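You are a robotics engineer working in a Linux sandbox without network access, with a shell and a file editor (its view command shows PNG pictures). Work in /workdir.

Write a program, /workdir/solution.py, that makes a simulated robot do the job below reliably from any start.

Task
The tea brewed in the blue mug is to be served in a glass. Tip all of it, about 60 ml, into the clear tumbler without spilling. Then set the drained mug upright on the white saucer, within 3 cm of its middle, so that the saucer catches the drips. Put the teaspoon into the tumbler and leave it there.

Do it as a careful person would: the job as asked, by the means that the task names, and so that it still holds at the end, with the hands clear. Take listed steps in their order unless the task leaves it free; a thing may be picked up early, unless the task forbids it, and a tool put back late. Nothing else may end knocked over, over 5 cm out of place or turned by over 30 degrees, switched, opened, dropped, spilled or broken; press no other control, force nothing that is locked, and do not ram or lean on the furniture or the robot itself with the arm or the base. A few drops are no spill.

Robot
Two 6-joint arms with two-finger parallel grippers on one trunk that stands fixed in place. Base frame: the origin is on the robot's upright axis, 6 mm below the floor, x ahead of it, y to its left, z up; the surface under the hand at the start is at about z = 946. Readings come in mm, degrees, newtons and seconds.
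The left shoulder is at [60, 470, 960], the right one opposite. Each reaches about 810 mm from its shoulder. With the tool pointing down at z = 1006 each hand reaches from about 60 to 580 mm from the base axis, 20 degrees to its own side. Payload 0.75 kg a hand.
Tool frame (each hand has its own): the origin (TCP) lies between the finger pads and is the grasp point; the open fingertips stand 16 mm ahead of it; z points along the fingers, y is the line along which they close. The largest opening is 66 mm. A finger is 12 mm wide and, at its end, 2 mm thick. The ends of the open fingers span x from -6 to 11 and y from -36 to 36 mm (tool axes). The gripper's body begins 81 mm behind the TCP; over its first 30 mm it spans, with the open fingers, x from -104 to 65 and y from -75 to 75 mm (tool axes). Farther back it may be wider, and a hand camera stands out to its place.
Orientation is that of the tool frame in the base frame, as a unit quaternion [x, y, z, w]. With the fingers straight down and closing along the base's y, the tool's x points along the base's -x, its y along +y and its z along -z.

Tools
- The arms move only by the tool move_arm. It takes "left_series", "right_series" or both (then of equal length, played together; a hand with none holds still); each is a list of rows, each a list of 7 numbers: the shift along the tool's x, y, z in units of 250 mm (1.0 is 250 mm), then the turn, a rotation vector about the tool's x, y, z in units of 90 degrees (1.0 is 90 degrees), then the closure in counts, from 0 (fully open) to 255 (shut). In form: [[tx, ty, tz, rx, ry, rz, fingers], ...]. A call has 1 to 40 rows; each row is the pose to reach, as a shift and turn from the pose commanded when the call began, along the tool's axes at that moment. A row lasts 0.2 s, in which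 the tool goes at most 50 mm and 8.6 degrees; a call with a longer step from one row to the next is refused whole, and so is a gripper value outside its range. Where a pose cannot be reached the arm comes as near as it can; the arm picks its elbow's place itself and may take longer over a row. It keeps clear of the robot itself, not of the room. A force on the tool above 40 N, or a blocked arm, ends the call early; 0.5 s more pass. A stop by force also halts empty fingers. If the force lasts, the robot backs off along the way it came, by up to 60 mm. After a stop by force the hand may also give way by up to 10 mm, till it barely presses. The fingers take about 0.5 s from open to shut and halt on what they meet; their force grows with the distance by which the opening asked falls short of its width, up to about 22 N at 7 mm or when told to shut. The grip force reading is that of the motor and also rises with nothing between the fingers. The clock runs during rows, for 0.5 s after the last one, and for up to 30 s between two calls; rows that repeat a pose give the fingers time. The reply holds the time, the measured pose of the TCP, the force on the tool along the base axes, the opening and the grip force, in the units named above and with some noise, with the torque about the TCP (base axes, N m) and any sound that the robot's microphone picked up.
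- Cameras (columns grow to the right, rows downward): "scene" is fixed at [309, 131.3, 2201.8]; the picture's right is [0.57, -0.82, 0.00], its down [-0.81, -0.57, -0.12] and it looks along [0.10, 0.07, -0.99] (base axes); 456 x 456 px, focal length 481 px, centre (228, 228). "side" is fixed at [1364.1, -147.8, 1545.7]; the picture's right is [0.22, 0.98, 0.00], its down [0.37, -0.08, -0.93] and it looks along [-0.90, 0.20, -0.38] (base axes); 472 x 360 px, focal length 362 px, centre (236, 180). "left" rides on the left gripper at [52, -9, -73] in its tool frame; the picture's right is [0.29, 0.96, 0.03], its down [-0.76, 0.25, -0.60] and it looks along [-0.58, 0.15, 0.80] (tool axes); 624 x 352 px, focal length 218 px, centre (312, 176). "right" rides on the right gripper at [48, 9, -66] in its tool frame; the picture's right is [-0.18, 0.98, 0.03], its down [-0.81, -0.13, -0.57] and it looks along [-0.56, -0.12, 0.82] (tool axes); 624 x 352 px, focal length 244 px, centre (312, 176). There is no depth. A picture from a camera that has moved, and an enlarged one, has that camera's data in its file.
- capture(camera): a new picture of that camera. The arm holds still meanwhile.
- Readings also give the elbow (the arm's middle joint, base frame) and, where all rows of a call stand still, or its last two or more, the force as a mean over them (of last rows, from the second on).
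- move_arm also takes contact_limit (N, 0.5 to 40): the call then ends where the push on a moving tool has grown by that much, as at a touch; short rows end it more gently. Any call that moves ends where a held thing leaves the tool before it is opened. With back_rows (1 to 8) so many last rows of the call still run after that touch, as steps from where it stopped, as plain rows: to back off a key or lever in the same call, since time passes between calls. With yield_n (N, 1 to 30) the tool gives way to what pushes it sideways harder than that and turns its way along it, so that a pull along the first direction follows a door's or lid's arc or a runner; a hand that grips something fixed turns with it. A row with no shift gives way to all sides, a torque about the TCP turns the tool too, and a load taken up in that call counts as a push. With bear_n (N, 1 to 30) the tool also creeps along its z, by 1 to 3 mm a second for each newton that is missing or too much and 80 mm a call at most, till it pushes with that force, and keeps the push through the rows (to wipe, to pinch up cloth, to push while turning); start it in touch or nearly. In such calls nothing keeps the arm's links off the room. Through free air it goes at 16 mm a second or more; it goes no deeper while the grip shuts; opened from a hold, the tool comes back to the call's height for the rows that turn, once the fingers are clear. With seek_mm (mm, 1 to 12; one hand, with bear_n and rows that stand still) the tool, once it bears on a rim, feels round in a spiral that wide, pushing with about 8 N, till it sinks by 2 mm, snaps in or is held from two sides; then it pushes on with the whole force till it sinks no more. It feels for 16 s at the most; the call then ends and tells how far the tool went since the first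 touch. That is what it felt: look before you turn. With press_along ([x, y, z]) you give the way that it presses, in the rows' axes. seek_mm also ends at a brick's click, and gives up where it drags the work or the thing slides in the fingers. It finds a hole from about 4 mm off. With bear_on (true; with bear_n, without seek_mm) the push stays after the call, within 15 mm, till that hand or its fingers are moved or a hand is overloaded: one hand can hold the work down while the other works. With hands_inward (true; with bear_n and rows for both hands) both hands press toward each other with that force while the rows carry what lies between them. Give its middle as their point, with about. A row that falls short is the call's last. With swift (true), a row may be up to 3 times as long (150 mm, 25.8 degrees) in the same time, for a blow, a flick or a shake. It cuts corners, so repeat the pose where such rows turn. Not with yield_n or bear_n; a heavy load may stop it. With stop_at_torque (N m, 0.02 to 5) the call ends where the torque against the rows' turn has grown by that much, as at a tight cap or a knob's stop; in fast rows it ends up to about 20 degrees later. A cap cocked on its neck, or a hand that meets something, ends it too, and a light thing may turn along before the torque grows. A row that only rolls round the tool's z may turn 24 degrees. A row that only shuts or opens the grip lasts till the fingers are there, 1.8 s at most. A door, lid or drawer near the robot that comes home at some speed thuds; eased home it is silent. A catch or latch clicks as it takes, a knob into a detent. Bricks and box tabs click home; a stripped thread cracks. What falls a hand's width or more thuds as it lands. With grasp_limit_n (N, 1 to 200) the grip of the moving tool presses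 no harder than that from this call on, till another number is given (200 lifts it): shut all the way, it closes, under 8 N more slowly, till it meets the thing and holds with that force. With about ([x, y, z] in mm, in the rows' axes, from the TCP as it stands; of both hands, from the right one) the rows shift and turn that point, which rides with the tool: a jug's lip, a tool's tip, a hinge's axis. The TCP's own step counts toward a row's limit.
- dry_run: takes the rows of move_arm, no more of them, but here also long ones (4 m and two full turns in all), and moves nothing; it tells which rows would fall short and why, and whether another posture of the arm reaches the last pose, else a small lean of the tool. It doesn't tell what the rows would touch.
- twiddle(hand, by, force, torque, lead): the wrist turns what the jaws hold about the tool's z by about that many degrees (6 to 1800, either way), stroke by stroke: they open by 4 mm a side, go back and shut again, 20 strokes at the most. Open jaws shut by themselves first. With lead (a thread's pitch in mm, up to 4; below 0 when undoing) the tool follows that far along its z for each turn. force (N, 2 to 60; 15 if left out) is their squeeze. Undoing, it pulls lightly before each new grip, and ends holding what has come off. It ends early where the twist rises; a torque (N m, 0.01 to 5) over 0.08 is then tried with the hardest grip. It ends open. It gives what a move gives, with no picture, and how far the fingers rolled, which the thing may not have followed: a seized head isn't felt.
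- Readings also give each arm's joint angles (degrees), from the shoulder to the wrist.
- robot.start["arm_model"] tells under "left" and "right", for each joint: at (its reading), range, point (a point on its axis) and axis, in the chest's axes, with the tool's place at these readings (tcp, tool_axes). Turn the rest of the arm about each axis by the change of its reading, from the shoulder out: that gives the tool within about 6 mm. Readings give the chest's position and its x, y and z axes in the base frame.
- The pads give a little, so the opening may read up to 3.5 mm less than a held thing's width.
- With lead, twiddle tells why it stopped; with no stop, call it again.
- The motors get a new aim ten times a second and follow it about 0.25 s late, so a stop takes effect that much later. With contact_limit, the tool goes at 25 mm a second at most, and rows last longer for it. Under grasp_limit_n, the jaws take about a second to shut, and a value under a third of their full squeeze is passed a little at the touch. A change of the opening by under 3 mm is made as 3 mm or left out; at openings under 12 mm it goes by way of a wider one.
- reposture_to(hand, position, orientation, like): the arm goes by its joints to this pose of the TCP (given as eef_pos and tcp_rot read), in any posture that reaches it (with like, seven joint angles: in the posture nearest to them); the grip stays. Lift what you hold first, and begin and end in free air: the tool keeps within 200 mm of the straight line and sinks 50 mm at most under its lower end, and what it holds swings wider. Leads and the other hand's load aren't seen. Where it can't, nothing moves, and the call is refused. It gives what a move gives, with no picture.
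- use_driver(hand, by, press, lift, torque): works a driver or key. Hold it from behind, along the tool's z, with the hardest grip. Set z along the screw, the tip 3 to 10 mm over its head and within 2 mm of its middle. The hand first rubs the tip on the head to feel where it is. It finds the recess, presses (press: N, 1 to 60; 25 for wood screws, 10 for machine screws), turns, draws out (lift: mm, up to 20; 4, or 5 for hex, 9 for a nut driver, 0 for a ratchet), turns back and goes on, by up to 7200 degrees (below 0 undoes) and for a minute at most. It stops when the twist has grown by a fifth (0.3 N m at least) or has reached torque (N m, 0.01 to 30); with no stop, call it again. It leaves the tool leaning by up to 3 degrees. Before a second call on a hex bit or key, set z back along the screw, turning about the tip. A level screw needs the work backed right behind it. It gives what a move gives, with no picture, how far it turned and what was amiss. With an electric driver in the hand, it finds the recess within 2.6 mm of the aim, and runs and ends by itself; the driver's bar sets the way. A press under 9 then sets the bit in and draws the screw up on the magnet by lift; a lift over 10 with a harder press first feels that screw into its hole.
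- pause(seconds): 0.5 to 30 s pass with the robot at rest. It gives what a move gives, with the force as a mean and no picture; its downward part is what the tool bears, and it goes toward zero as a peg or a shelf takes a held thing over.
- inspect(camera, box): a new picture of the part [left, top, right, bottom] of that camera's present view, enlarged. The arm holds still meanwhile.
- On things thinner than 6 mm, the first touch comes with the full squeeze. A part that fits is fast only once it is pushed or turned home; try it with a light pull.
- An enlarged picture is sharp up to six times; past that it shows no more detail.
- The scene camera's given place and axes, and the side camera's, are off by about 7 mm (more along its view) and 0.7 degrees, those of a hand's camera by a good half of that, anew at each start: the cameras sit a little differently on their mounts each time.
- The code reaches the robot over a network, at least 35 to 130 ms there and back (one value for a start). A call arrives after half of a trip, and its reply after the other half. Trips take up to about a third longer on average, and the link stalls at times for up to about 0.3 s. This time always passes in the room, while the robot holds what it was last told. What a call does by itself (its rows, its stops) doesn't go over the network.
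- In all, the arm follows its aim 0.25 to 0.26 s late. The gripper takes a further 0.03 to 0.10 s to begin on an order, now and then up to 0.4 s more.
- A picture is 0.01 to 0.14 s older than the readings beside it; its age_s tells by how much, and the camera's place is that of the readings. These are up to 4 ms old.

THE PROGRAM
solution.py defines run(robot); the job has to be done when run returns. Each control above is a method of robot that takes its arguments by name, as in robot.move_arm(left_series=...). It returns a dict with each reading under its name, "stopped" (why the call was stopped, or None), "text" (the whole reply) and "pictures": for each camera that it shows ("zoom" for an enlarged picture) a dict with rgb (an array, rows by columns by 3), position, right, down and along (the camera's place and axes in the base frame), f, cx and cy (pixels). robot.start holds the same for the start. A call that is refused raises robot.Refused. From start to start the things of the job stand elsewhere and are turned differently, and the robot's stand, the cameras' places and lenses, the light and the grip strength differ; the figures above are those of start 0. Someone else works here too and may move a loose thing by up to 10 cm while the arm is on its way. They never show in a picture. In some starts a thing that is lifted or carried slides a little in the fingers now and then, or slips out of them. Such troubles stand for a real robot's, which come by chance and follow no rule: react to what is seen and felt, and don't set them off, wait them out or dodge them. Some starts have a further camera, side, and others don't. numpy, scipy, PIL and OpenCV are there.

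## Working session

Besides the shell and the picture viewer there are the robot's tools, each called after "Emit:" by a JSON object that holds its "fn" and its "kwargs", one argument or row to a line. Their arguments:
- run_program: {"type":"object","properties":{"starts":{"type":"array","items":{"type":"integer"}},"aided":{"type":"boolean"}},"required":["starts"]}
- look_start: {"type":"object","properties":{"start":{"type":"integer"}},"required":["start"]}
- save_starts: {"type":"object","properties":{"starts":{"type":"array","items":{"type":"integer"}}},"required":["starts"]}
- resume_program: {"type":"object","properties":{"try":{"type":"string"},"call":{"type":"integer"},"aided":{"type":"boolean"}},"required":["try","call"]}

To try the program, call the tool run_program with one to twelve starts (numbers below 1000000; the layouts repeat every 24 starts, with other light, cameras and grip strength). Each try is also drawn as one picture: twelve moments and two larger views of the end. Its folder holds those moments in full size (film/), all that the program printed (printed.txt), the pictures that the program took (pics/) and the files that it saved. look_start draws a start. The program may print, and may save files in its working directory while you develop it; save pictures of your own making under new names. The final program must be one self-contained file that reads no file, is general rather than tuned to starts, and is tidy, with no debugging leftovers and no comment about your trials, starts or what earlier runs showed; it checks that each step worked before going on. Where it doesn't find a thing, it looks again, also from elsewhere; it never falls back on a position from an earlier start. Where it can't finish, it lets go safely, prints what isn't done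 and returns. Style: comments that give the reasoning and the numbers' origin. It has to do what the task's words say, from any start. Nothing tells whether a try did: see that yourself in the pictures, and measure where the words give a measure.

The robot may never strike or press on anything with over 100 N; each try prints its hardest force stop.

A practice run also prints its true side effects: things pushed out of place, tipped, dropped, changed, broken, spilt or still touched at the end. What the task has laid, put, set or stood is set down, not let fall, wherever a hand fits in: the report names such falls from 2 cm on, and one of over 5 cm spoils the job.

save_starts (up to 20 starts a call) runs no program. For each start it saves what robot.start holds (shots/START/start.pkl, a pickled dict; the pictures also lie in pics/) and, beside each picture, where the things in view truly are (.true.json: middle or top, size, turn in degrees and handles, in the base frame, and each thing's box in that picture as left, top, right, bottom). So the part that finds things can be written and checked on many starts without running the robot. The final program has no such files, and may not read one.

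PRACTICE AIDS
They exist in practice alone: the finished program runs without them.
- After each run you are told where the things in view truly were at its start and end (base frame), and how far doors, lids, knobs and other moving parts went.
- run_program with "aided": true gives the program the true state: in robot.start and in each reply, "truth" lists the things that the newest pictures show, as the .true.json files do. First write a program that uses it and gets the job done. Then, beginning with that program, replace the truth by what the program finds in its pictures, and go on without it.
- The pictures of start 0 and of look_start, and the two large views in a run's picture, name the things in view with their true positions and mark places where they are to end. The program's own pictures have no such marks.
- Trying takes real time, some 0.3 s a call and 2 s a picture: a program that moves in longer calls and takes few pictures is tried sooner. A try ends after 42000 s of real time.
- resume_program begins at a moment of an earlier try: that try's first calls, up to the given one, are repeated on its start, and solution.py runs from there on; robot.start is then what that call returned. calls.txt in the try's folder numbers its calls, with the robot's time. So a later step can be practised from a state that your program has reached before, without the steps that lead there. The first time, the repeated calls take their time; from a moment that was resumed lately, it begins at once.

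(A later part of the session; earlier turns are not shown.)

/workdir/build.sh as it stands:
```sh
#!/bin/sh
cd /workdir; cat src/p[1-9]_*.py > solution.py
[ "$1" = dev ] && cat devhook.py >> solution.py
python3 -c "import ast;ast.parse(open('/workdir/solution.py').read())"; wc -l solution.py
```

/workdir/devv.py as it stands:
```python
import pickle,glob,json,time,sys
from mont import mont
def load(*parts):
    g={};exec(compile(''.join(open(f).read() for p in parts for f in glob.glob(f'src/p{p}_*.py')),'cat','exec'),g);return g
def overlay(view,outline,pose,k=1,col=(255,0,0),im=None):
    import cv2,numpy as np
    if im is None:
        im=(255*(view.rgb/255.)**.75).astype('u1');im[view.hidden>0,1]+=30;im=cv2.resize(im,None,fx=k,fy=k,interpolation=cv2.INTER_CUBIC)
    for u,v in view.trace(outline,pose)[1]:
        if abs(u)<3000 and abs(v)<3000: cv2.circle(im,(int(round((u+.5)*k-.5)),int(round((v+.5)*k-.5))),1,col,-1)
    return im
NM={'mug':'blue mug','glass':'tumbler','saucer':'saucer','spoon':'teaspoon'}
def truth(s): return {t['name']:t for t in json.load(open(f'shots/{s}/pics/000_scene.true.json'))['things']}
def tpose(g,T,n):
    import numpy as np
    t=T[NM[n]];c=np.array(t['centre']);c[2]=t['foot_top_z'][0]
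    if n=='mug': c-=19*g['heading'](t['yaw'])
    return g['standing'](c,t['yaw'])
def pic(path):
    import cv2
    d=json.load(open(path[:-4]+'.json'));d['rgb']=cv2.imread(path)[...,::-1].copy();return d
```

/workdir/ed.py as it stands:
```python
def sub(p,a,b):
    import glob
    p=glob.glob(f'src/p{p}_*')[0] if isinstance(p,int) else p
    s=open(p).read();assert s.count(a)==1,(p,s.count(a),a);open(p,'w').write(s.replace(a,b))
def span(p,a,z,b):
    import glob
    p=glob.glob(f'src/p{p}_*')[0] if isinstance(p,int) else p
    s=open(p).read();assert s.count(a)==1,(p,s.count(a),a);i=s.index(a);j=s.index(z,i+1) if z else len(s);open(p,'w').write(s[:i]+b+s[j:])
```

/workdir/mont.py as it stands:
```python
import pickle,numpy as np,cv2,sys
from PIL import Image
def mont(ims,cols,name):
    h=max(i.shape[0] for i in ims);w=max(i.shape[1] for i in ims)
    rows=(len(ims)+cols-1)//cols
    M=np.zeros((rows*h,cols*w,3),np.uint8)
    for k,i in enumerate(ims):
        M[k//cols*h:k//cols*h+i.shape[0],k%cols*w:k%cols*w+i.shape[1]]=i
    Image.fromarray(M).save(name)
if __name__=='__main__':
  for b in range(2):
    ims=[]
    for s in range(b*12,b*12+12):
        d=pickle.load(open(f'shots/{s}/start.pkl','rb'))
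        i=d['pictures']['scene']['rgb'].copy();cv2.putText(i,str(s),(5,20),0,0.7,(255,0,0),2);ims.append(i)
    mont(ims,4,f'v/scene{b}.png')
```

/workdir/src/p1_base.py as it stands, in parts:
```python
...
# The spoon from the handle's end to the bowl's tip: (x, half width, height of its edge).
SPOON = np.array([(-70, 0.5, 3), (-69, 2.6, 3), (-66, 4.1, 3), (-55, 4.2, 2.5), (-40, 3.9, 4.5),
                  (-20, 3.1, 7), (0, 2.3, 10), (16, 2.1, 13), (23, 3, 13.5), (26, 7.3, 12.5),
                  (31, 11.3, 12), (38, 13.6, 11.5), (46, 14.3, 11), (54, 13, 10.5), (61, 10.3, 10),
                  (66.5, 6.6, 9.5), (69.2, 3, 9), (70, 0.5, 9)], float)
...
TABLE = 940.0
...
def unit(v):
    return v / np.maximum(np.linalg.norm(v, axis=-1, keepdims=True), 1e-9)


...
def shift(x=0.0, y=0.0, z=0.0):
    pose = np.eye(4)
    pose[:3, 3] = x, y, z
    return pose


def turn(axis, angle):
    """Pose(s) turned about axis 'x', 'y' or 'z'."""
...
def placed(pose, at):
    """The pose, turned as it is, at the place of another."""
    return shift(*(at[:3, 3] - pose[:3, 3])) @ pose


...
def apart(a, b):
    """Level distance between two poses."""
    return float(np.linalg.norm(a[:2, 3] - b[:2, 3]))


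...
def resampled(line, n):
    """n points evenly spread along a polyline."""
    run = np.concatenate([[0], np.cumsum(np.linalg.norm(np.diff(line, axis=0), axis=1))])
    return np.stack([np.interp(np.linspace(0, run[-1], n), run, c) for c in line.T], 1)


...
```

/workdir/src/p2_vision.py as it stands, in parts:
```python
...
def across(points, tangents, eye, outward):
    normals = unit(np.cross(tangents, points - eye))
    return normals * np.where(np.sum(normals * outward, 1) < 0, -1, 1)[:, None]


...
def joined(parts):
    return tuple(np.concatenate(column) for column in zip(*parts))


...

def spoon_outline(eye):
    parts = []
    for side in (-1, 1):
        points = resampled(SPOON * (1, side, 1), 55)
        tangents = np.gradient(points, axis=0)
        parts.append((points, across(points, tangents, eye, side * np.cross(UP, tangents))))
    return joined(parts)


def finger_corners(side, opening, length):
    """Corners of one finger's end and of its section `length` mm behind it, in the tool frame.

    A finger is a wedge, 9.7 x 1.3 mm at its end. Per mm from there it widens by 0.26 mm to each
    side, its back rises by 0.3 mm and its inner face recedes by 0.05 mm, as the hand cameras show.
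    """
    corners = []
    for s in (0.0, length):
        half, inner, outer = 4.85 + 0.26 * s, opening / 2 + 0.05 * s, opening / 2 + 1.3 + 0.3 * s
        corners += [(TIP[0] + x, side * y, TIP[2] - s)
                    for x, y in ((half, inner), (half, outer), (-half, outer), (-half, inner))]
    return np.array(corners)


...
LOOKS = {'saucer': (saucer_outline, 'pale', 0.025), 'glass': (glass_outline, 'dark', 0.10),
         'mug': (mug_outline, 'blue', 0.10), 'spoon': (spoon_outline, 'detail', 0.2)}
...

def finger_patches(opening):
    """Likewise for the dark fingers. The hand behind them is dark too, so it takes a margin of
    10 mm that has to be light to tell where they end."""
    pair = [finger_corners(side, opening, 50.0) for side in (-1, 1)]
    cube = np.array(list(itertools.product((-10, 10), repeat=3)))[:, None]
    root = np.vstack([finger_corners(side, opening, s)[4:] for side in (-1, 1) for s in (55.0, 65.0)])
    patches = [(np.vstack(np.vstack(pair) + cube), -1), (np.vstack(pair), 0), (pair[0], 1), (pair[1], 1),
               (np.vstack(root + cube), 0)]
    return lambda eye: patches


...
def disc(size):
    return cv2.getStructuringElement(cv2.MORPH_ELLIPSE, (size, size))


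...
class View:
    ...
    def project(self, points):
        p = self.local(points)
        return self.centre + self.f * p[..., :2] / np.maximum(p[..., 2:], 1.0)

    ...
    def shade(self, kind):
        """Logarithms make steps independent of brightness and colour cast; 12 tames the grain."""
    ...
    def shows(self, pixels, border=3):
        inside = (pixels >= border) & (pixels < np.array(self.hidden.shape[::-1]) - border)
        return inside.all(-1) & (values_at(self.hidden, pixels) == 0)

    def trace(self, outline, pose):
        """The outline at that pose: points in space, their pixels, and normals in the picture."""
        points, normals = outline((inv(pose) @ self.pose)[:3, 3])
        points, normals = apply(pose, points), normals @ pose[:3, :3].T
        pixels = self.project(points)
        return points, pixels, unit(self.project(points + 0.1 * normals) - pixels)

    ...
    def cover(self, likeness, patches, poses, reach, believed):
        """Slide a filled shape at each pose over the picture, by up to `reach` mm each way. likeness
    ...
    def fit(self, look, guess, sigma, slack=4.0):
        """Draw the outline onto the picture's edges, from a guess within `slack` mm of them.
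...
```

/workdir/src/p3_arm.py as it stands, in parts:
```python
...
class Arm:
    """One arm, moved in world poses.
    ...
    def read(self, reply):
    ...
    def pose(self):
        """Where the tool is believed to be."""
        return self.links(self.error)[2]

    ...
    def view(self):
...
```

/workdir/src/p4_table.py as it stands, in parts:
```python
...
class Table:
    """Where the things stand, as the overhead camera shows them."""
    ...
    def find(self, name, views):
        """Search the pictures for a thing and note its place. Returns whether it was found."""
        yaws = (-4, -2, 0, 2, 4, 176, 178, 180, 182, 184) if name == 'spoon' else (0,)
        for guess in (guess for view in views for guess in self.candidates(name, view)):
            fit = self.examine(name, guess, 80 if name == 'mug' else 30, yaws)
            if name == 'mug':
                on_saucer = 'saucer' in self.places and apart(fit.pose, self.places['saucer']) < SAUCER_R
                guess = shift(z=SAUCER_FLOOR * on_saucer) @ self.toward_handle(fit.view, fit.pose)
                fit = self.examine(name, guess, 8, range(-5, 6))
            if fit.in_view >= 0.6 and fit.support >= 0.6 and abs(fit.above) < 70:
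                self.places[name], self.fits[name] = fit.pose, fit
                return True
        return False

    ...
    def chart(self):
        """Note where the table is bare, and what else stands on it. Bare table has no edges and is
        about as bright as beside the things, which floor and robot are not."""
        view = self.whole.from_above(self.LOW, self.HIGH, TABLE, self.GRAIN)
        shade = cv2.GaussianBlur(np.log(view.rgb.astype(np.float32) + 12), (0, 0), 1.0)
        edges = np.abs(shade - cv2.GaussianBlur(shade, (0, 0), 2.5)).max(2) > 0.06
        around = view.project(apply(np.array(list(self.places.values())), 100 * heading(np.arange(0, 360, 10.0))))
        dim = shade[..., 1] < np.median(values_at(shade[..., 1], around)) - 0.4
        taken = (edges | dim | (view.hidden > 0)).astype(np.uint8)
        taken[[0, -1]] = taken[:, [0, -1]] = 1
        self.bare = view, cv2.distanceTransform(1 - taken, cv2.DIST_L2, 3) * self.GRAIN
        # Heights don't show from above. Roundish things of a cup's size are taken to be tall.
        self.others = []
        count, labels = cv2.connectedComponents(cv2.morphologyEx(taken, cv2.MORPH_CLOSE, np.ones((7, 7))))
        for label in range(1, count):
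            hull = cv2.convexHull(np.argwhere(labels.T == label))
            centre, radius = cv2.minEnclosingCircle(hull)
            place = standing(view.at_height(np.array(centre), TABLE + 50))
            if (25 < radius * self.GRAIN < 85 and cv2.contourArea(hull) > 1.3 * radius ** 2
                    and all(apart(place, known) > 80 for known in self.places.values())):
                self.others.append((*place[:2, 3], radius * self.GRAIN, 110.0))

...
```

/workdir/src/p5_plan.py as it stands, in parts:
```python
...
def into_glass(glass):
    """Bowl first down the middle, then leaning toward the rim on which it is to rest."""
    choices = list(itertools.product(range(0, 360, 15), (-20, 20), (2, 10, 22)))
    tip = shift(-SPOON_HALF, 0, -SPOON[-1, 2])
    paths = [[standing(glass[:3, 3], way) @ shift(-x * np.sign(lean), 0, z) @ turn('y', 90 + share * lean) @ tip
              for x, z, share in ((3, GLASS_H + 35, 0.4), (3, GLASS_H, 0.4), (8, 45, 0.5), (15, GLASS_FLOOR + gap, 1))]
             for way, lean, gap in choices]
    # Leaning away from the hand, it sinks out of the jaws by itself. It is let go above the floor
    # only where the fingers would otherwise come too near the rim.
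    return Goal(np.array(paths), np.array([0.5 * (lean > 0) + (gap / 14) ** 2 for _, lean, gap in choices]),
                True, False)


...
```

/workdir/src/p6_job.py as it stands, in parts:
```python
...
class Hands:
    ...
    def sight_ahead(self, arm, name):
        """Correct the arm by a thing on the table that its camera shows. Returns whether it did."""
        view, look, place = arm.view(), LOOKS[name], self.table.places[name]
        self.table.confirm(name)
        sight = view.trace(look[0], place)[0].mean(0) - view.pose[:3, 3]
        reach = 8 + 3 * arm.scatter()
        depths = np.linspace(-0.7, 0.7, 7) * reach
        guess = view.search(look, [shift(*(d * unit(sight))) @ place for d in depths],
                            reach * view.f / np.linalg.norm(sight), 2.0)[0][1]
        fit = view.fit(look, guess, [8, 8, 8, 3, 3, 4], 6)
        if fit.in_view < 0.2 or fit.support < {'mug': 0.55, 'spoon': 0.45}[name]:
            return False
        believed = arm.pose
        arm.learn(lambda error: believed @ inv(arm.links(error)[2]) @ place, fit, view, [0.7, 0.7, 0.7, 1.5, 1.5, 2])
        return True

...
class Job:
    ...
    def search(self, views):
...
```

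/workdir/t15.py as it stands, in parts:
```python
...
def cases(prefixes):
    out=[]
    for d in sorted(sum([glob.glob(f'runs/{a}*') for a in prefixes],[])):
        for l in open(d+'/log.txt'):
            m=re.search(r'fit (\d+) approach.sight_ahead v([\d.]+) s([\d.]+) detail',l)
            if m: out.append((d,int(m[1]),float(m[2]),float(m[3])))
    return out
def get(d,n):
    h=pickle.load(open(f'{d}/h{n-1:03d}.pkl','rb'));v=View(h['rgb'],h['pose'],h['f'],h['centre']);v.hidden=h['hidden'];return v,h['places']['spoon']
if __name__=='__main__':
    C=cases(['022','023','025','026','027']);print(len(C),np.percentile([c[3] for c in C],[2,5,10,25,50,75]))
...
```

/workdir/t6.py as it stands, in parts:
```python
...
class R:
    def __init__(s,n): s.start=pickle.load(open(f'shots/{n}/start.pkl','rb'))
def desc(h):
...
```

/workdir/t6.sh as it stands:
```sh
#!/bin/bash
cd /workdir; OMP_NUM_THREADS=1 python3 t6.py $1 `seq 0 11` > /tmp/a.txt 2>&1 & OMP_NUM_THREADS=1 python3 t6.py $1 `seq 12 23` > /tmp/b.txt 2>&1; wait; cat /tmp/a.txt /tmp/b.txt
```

View /workdir/v/a.png

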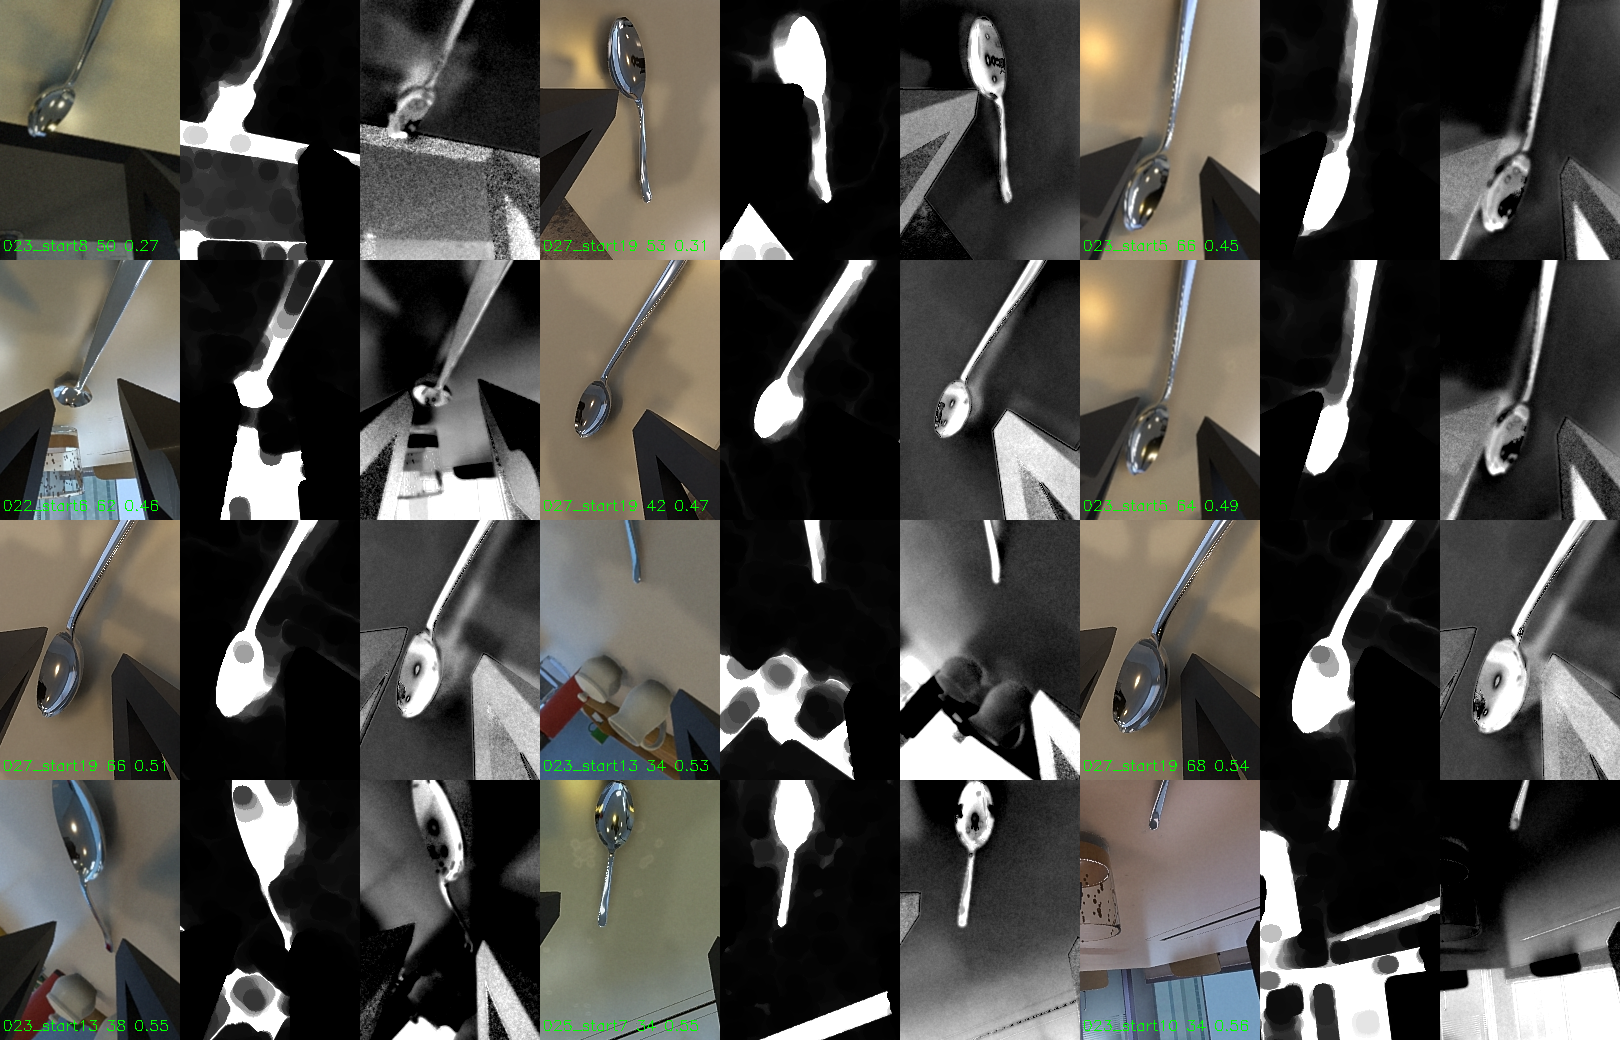

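```bash
cd /workdir && cat > /tmp/e.py <<'E'
from ed import *
span(2,"def spoon_outline","def finger_corners",'''def spoon_outline(eye):
    parts = []
    for side in (-1, 1):
        points = resampled(SPOON * (1, side, 1), 55)
        # Seen from the side, the bowl's belly bulges out under its near edge. Its sections are
        # half ellipses, 0.7 times as deep as their half width.
        toward = (eye - points * (1, 0, 1)) * (1, side, 1)
        down = np.maximum(np.arctan2(BELLY * toward[:, 1], toward[:, 2]), 0)
        half = np.abs(points[:, 1])
        points += np.c_[0 * half, side * half * (np.cos(down) - 1), -BELLY * half * np.sin(down)]
        tangents = np.gradient(points, axis=0)
        parts.append((points, across(points, tangents, eye, side * np.cross(eye - points, tangents))))
    return joined(parts)
BELLY=.7

''')
sub(2,"def finger_patches(opening):",'''def spoon_patches(eye):
    """Likewise for the spoon, with 7 mm of bare table around it."""
    sections = [np.array([(x, y, z), (x, -y, z), (x, 0, z - 0.7 * y)]) for x, y, z in SPOON]
    parts = [np.vstack(sections[a:b]) for a, b in ((0, 5), (4, 9), (8, None))]
    ball = 7.0 * np.vstack([np.eye(3), -np.eye(3)])[:, None]
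    return [(np.vstack(part + ball), -0.5) for part in parts] + [(part, 1) for part in parts]


def finger_patches(opening):''')
E
PYTHONPATH=. python3 /tmp/e.py
cat > t16.py <<'E'
from t15 import *
def locate(v,P,reach=30,mode=1):
    look=LOOKS['spoon'];sight=v.trace(look[0],P)[0].mean(0)-v.pose[:3,3];g=P
    if mode:
        like=2*v.shade('detail')-1
        for r in (reach,8): g=v.cover(like,spoon_patches,[shift(*(d*unit(sight)))@g for d in np.linspace(-.7,.7,7)*r],int(r),P)[1]
    else: g=v.search(look,[shift(*(d*unit(sight)))@P for d in np.linspace(-.7,.7,7)*reach],reach*v.f/np.linalg.norm(sight),2.0)[0][1]
    return v.fit(look,g,[8,8,8,3,3,4],6)
if __name__=='__main__':
    C=cases(['022','023','025','026','027']);ims=[]
    for d,n,vv,s in [c for c in sorted(C,key=lambda c:c[3]) if c[3]>.15][:18]:
        v,P=get(d,n);f=locate(v,P);c=v.trace(spoon_outline,f.pose)[1].mean(0);u=int(np.clip(c[0]-66,0,624-132))
        im=np.ascontiguousarray(overlay(v,spoon_outline,f.pose,2)[:500,2*u:2*u+264]);cv2.putText(im,f'{d[5:]} {n} {s} {f.support:.2f}',(2,490),0,.5,(0,255,0),1);ims.append(im)
    mont(ims,6,'v/a.png')
E
python3 t16.py && echo ok
```

```text
ok
```

View /workdir/v/a.png

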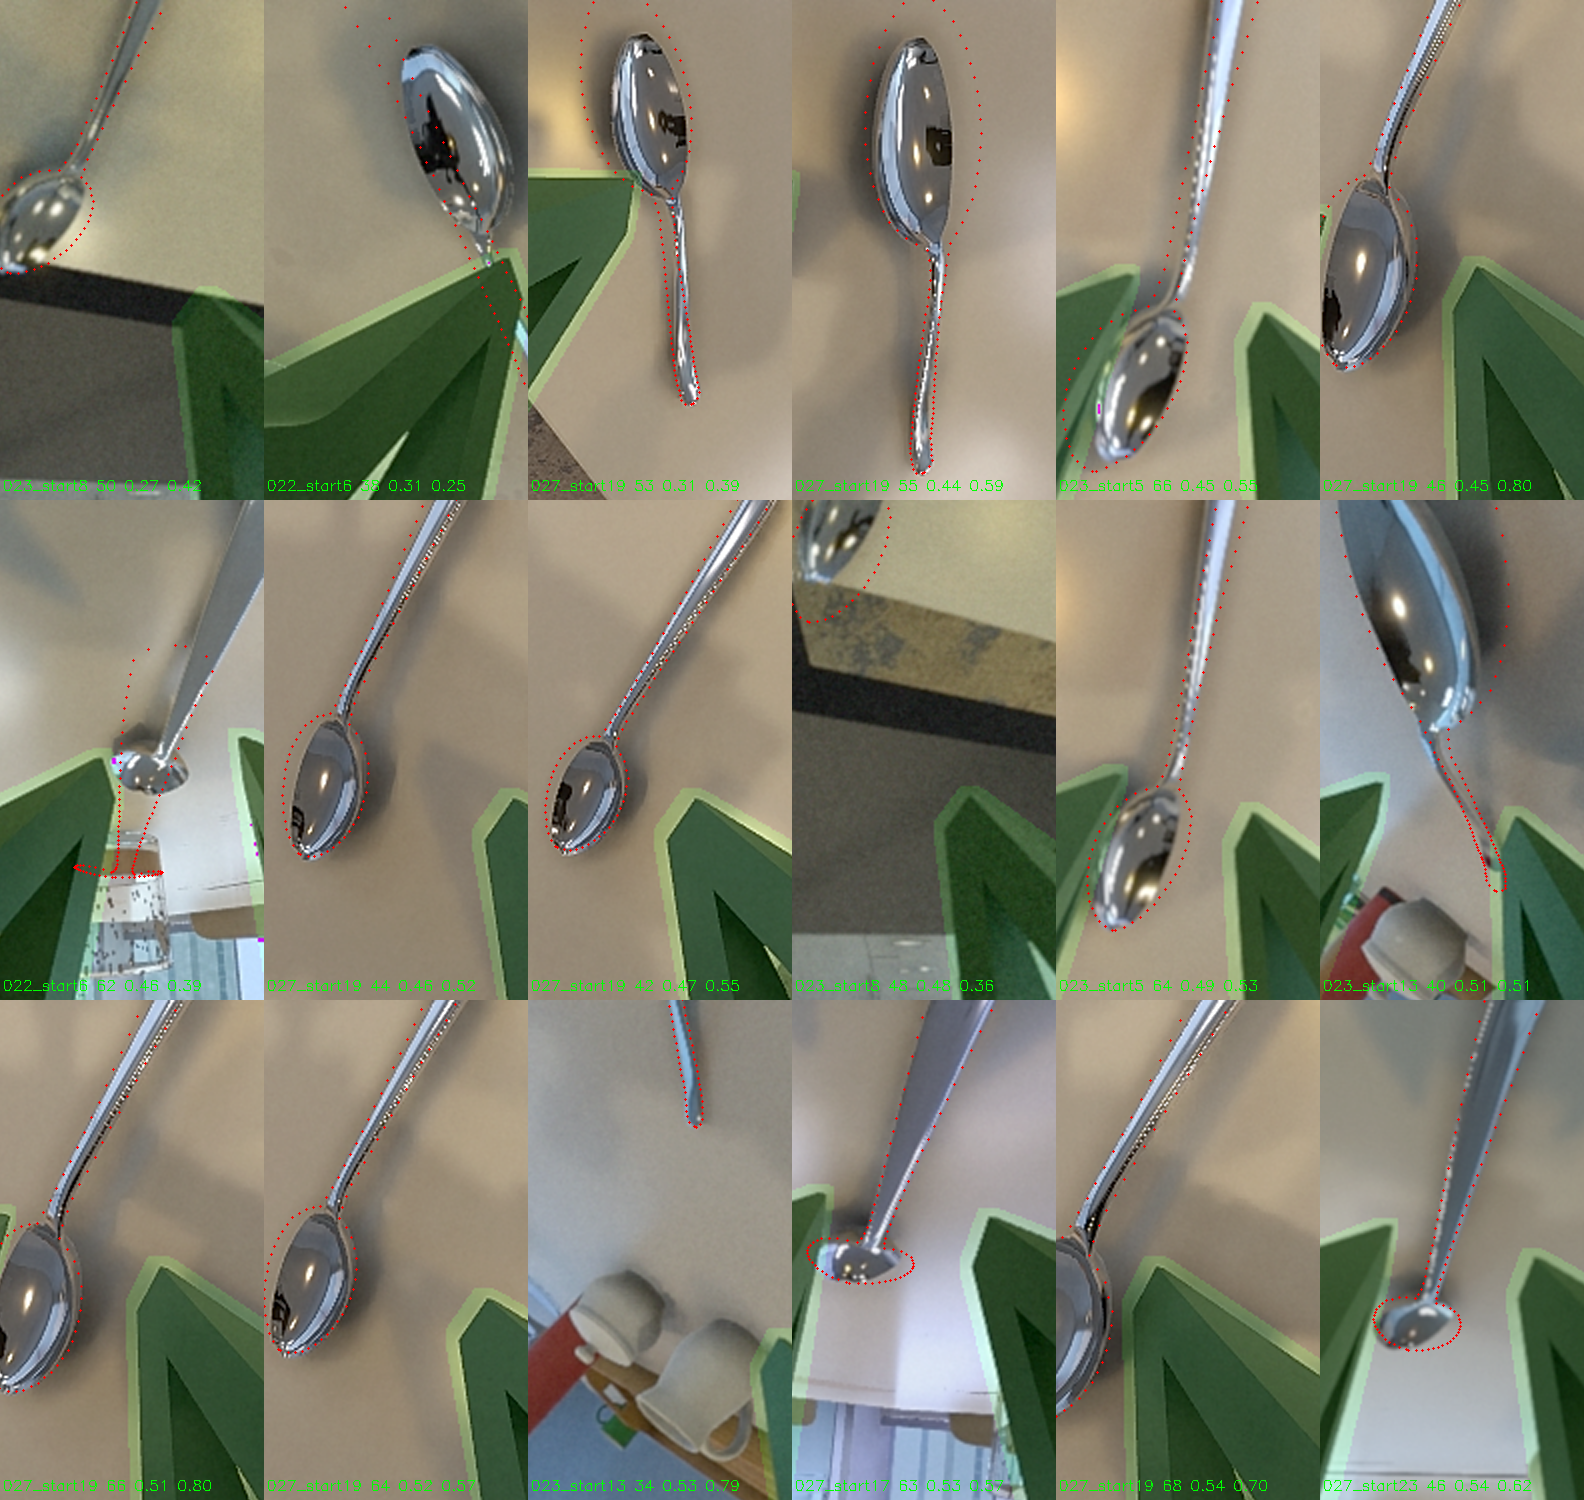

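```bash
cd /workdir && cat > t17.py <<'E'
from t16 import *
C=[c for c in cases(['023','025','026','027']) if c[3]>.45][::2];D=[]
S0=G['SPOON'].copy();X=S0[:,0]
def setp(p):
    S=S0.copy();S[:,1]*=np.where(X>24,p[0],p[1]);S[:,2]+=np.interp(X,[-70,-50,-20,5,22,46,70],p[2:9]);G['SPOON']=S;G['BELLY']=p[9]
p=np.array([.95,.95,0,0,0,0,0,0,0,.5]);setp(p)
for d,n,_,_ in C:
    v,P=get(d,n);sh=v.shade('detail');v.shade=(lambda s:lambda k:s)(sh);D.append([v,locate(v,P,20,0).pose,P])
def ev(p,upd=False):
    setp(p);s=[]
    for e in D:
        f=e[0].fit(LOOKS['spoon'],placed(e[2],e[1]),[8,8,8,3,3,4],6);s.append(f.support)
        if upd: e[1]=f.pose
    return np.mean(s),np.percentile(s,10)
best=ev(p);print(len(D),best);st=np.array([.05,.1,1.5,1.5,1.5,1.5,1.5,1.5,1.5,.2])
for it in range(3):
    for i in range(10):
        for sg in(1,-1):
            q=p.copy();q[i]+=sg*st[i];b=ev(q)
            if b[0]>best[0]+.001: p,best=q,b;break
    best=ev(p,True);print(p.round(2),best,flush=True);st*=.7
E
time python3 t17.py
```

```text
122 (np.float64(0.771175240630309), np.float64(0.6306566104702751))
[ 0.95  1.05  0.   -1.5   0.    1.5  -1.5  -1.5   0.    0.7 ] (np.float64(0.8418650736147805), np.float64(0.7090909090909091))
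[ 0.95  1.05 -1.05 -2.55  0.    1.5  -1.5  -1.5   0.    0.7 ] (np.float64(0.8492273804784073), np.float64(0.7182737487231869))
[ 0.97  1.05 -1.05 -2.55  0.    1.5  -1.5  -1.5   0.    0.7 ] (np.float64(0.8519873105124443), np.float64(0.7238423645320197))
real	0m55.467s
user	0m54.723s
sys	0m0.348s
```

```bash
cd /workdir && cat > /tmp/e.py <<'E'
from ed import *
span(1,"SPOON = np","SPOON_HALF",'''SPOON = np.array([(-70, 0.5, 2.5), (-69, 2.7, 2.4), (-66, 4.3, 2), (-55, 4.4, 1), (-40, 4.1, 3.1),
                  (-20, 3.3, 7.3), (0, 2.4, 11.3), (16, 2.2, 12.9), (23, 3.1, 12.3), (26, 7, 11.3),
                  (31, 10.9, 10.8), (38, 13.1, 10.3), (46, 13.8, 9.8), (54, 12.5, 9.8), (61, 9.9, 9.7),
                  (66.5, 6.4, 9.6), (69.2, 2.9, 9.3), (70, 0.5, 9.3)], float)
''')
sub(2,"BELLY=.7\n","\n")
s=open('src/p2_vision.py').read().replace('BELLY','0.7');open('src/p2_vision.py','w').write(s)
E
PYTHONPATH=. python3 /tmp/e.py
cat > t18.py <<'E'
from t15 import *
look=LOOKS['spoon']
def loc(v,P,reach,blur,nd=7,yaws=(0,)):
    sight=v.trace(look[0],P)[0].mean(0)-v.pose[:3,3]
    g=v.search(look,[shift(*(d*unit(sight)))@P@turn('z',y) for y in yaws for d in np.linspace(-.7,.7,nd)*reach],reach*v.f/np.linalg.norm(sight),blur)[0][1]
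    return v.fit(look,g,[8,8,8,3,3,4],6)
C=[c for c in cases(['023','025','026','027']) if c[3]>.15];C=sorted(C,key=lambda c:c[3])[:90];rng=np.random.default_rng(0)
R={}
for d,n,_,s in C:
    v,P=get(d,n);sh=v.shade('detail');v.shade=lambda k:sh
    Q=shift(*rng.normal(size=3)*4)@P
    F={'b2':loc(v,Q,28,2.),'b3':loc(v,Q,28,3.),'b2y':loc(v,Q,28,2.,5,(-3,0,3))}
    top=max(f.support for f in F.values())
    for k,f in F.items(): R.setdefault(k,[]).append((f.support,top-f.support))
    if min(f.support for f in F.values())<.55: print(d[5:],n,s,[round(f.support,2) for f in F.values()],round(f.in_view,2))
for k,r in R.items(): r=np.array(r);print(k,np.percentile(r[:,0],[5,10,25,50]).round(2),(r[:,1]>.12).sum())
E
time python3 t18.py | sed 's/np.float64//g'
```

```text
027_start19 53 0.31 [(0.32), (0.31), (0.32)] 0.8
027_start19 55 0.44 [(0.38), (0.38), (0.38)] 0.81
027_start19 46 0.45 [(0.52), (0.41), (0.36)] 0.74
027_start19 44 0.46 [(0.46), (0.59), (0.66)] 0.75
023_start8 48 0.48 [(0.57), (0.57), (0.52)] 0.19
027_start17 63 0.53 [(0.55), (0.56), (0.63)] 0.78
027_start19 68 0.54 [(0.49), (0.47), (0.77)] 0.66
027_start23 46 0.54 [(0.5), (0.57), (0.68)] 0.87
026_start0 55 0.58 [(0.43), (0.48), (0.44)] 0.9
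b2 [0.5  0.58 0.68 0.75] 5
b3 [0.51 0.57 0.64 0.74] 8
b2y [0.56 0.62 0.68 0.75] 6
real	0m7.339s
user	0m7.252s
sys	0m0.134s
```

```bash
cd /workdir && cat > /tmp/e.py <<'E'
from ed import *
span(2,"def spoon_patches","def finger_patches","")
span(6,"        depths = np.linspace(-0.7","        believed = arm.pose",'''        poses = np.array([shift(*(share * reach * unit(sight))) @ place for share in np.linspace(-0.7, 0.7, 7)])
        guesses = [view.search(look, poses @ turn('z', yaw), reach * view.f / np.linalg.norm(sight), 2.0)[0][1]
                   for yaw in (0, -4, 4)]
        fit = max((view.fit(look, guess, [8, 8, 8, 3, 3, 4], 6) for guess in guesses),
                  key=lambda fit: fit.support * fit.in_view)
        if fit.in_view < 0.2 or fit.support < {'mug': 0.55, 'spoon': 0.5}[name]:
            # The arm may be farther off than was thought, so the next look searches more widely.
            arm.doubt[6:9, 6:9] += 4.0 ** 2 * np.eye(3)
            return False
''')
sub(4,"if fit.in_view >= 0.6 and fit.support >= 0.6 and abs(fit.above) < 70:","if fit.in_view >= 0.6 and fit.support >= (0.5 if name == 'spoon' else 0.6) and abs(fit.above) < 70:")
E
PYTHONPATH=. python3 /tmp/e.py
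cat > t19.py <<'E'
# others on the table vs truth
from devv import *
G=load(1,2,3,4);globals().update(G)
class R:
    def __init__(s,n): s.start=pickle.load(open(f'shots/{n}/start.pkl','rb'))
ims=[]
for n in map(int,sys.argv[1:]):
    r=R(n);arms=[Arm(r,k) for k in('left','right')];T=Table(r,arms);tr=truth(n)
    for k in NM:
        P=tpose(G,tr,k);P[2,3]=TABLE;T.places[k]=P
    T.chart();v,d=T.bare;im=(255*(v.rgb/255.)**.7).astype('u1');im[v.hidden>0]//=2;im[d>65,1]+=15
    for x,y,rr,_ in T.others: cv2.circle(im,tuple(v.project(np.array([x,y,TABLE+50])).astype(int).tolist()),int(rr/2.5),(255,0,0),1)
    im=np.ascontiguousarray(im[80:800]);cv2.putText(im,str(n),(2,20),0,.7,(0,255,0),2);ims.append(cv2.resize(im,None,fx=.62,fy=.62,interpolation=cv2.INTER_AREA))
mont(ims,8,'v/a.png')
E
cat > /tmp/e.py <<'E'
from ed import *
sub(4,"        count, labels = cv2.connectedComponents(cv2.morphologyEx(taken, cv2.MORPH_CLOSE, np.ones((7, 7))))\n",
"        shown = taken * (cv2.dilate(view.hidden, disc(5)) == 0)\n        count, labels = cv2.connectedComponents(cv2.morphologyEx(shown, cv2.MORPH_CLOSE, np.ones((7, 7))))\n")
E
PYTHONPATH=. python3 /tmp/e.py; python3 t19.py `seq 0 23` && echo ok
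```

```text
ok
```

View /workdir/v/a.png

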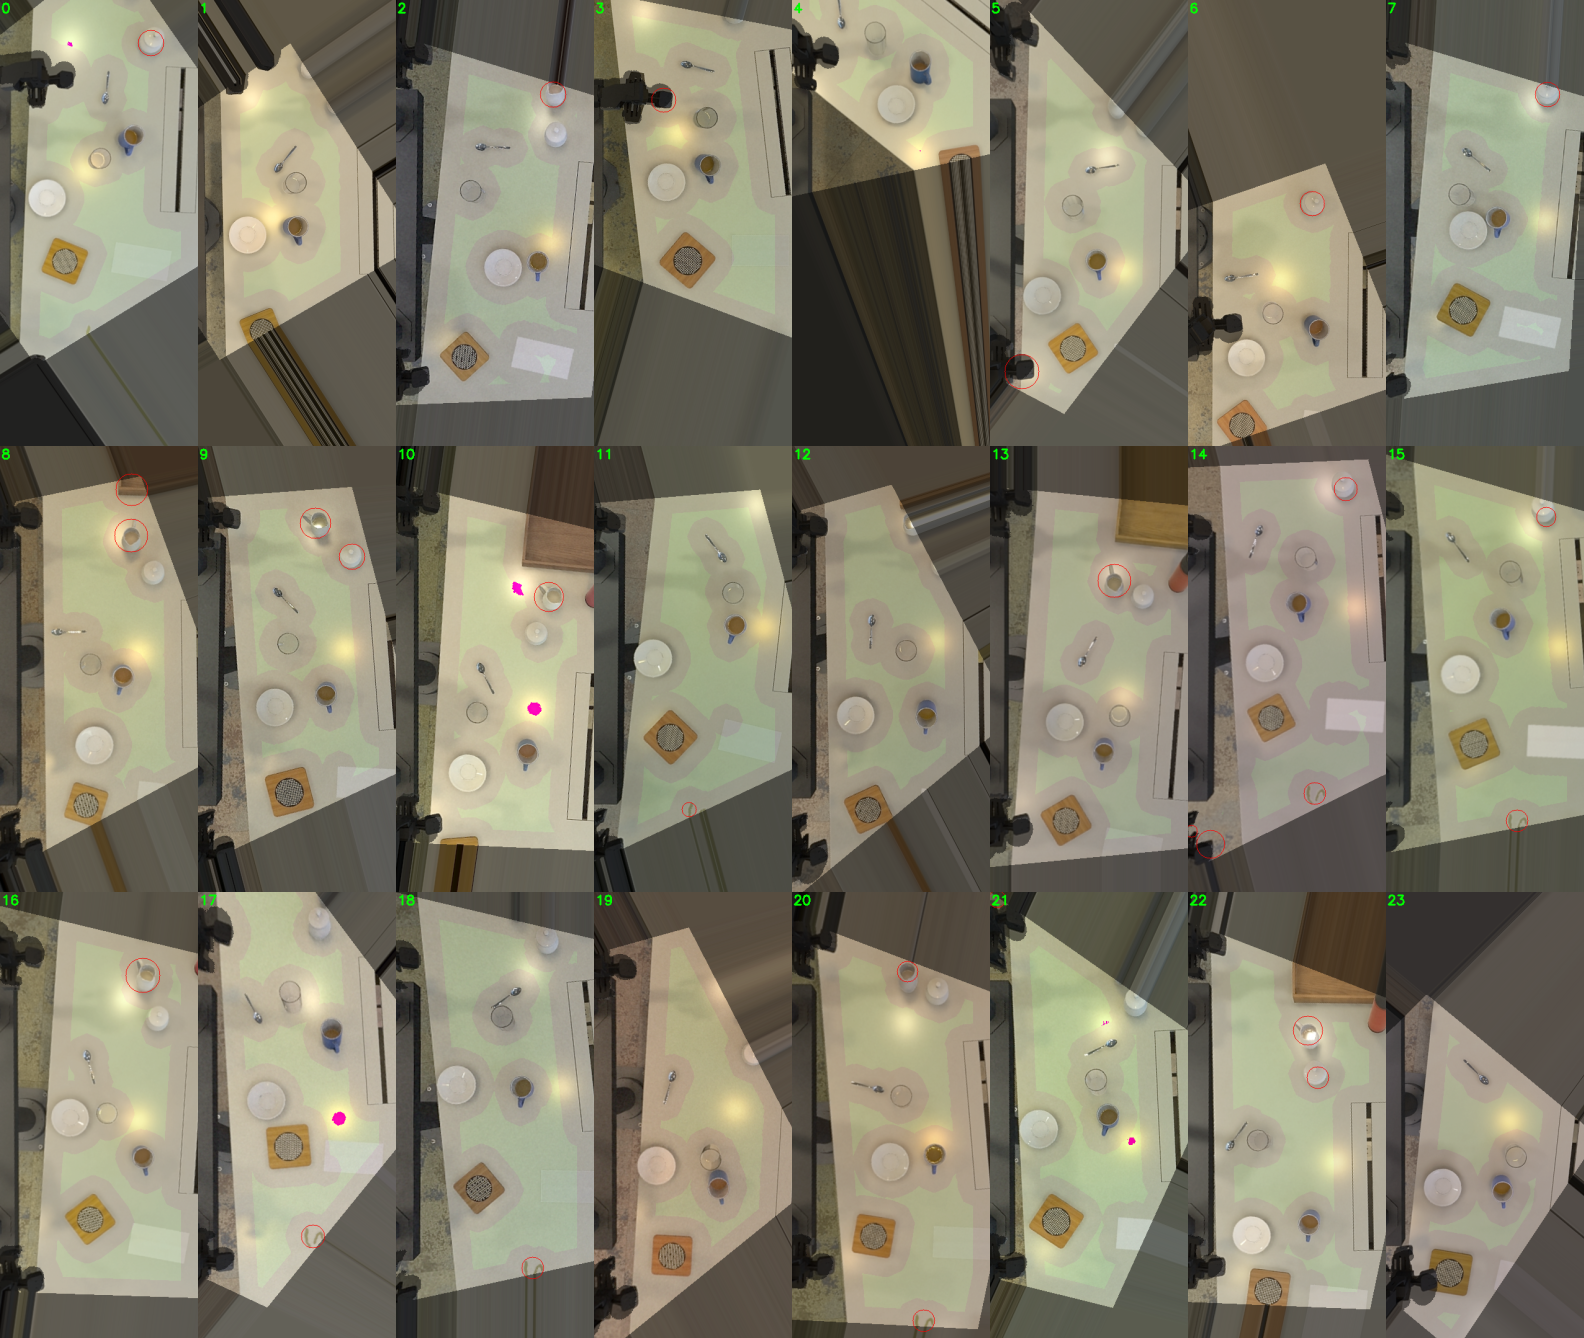

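```bash
cd /workdir && cat > /tmp/e.py <<'E'
from ed import *
sub(4,"""                    and all(apart(place, known) > 80""","""                    and view.shows(np.array(centre))
                    and all(apart(place, known) > 80""")
E
PYTHONPATH=. python3 /tmp/e.py; ./t6.sh spoon | cut -c1-170; ./build.sh dev
```

```text
0 o2 | l+1 x-6 z(0.53,0.45) 2.5 d0 >2 1.4 z79 2s
1 o0 | l+1 x-21 z(0.43,0.20) 2.0 d25 >2 1.0 z71 1s
2 o1 | l+1 x-9 z(-0.24,-0.23) 1.4 d0 ASIDE [460. 400.] 60 1.3 | l+1 x-21 z(0.47,0.00) 1.1 d0 >2 0.9 z71 12s
3 o0 | l+1 x-9 z(-0.24,-0.23) 1.7 d0 ASIDE [460. 360.] 60 1.6 | l+1 x-21 z(0.47,0.00) 1.2 d0 >2 0.9 z71 8s
4 o0 | l+1 x-6 z(0.34,0.39) 3.1 d0 >2 2.2 z79 5s
5 o0 | l+1 x-9 z(-0.24,0.23) 1.4 d25 ASIDE [500. 320.] -90 1.2 | l+1 x-21 z(0.47,0.00) 1.2 d0 >2 1.0 z71 11s
6 o1 | r+1 x-23 z(0.00,0.00) 3.3 d0 >2 3.2 z91 11s
7 o1 | l+1 x-9 z(-0.24,-0.23) 1.4 d0 ASIDE [540. 400.] 60 1.3 | l+1 x-21 z(0.47,0.00) 1.1 d0 >2 0.9 z71 13s
8 o2 | l+1 x-23 z(0.00,0.00) 3.4 d25 >2 3.2 z91 14s
9 o2 | l+1 x-23 z(0.00,0.00) 3.3 d25 >2 3.2 z91 11s
10 o1 | l+1 x-11 z(-0.67,-0.18) 2.0 d25 ASIDE [420.  40.] 60 1.2 | r+1 x-21 z(0.47,0.00) 1.2 d25 >2 1.0 z71 10s
11 o1 | l+1 x-22 z(0.22,0.10) 2.6 d25 >2 1.8 z79 1s
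12 o0 | l+1 x-7 z(0.24,-0.23) 4.9 d25 >2 4.3 z91 10s
13 o1 | l+1 x3 z(-0.46,0.60) 6.5 d25 ASIDE [380.   0.] 90 4.2 | r+1 x-22 z(0.24,0.00) 2.9 d25 >1 2.9 z79 7s
14 o4 | l+1 x-21 z(0.47,0.00) 1.1 d0 >2 0.9 z71 2s
15 o2 | l+1 x-22 z(0.22,-0.10) 2.4 d0 >2 1.1 z79 1s
16 o1 | l+1 x-7 z(0.12,-0.31) 7.6 d25 >2 6.6 z91 9s
17 o1 | l+1 x-21 z(0.47,0.00) 1.1 d0 >2 0.9 z71 2s
18 o1 | l+1 x-6 z(0.53,-0.45) 2.8 d0 >2 1.6 z79 1s
19 o0 | l+1 x7 z(0.24,-0.65) 3.2 d0 ASIDE [460. -40.] 30 2.1 | r+1 x-22 z(0.24,0.00) 2.2 d25 >2 1.8 z79 10s
20 o2 | l+1 x-22 z(0.24,0.00) 1.8 d25 >3 1.7 z79 1s
21 o1 | l+1 x-22 z(0.22,-0.10) 2.0 d25 >2 1.2 z79 1s
22 o2 | r+1 x-9 z(-0.24,0.23) 1.5 d0 ASIDE [ 380. -240.] -30 1.3 | r+1 x-21 z(0.47,0.00) 1.1 d0 >2 0.9 z71 17s
23 o0 | l+1 x-5 z(0.67,-0.18) 5.3 d0 ASIDE [420. -40.] 0 4.9 | r+1 x-22 z(0.24,0.00) 3.5 d25 >2 3.2 z79 12s
1882 solution.py
```

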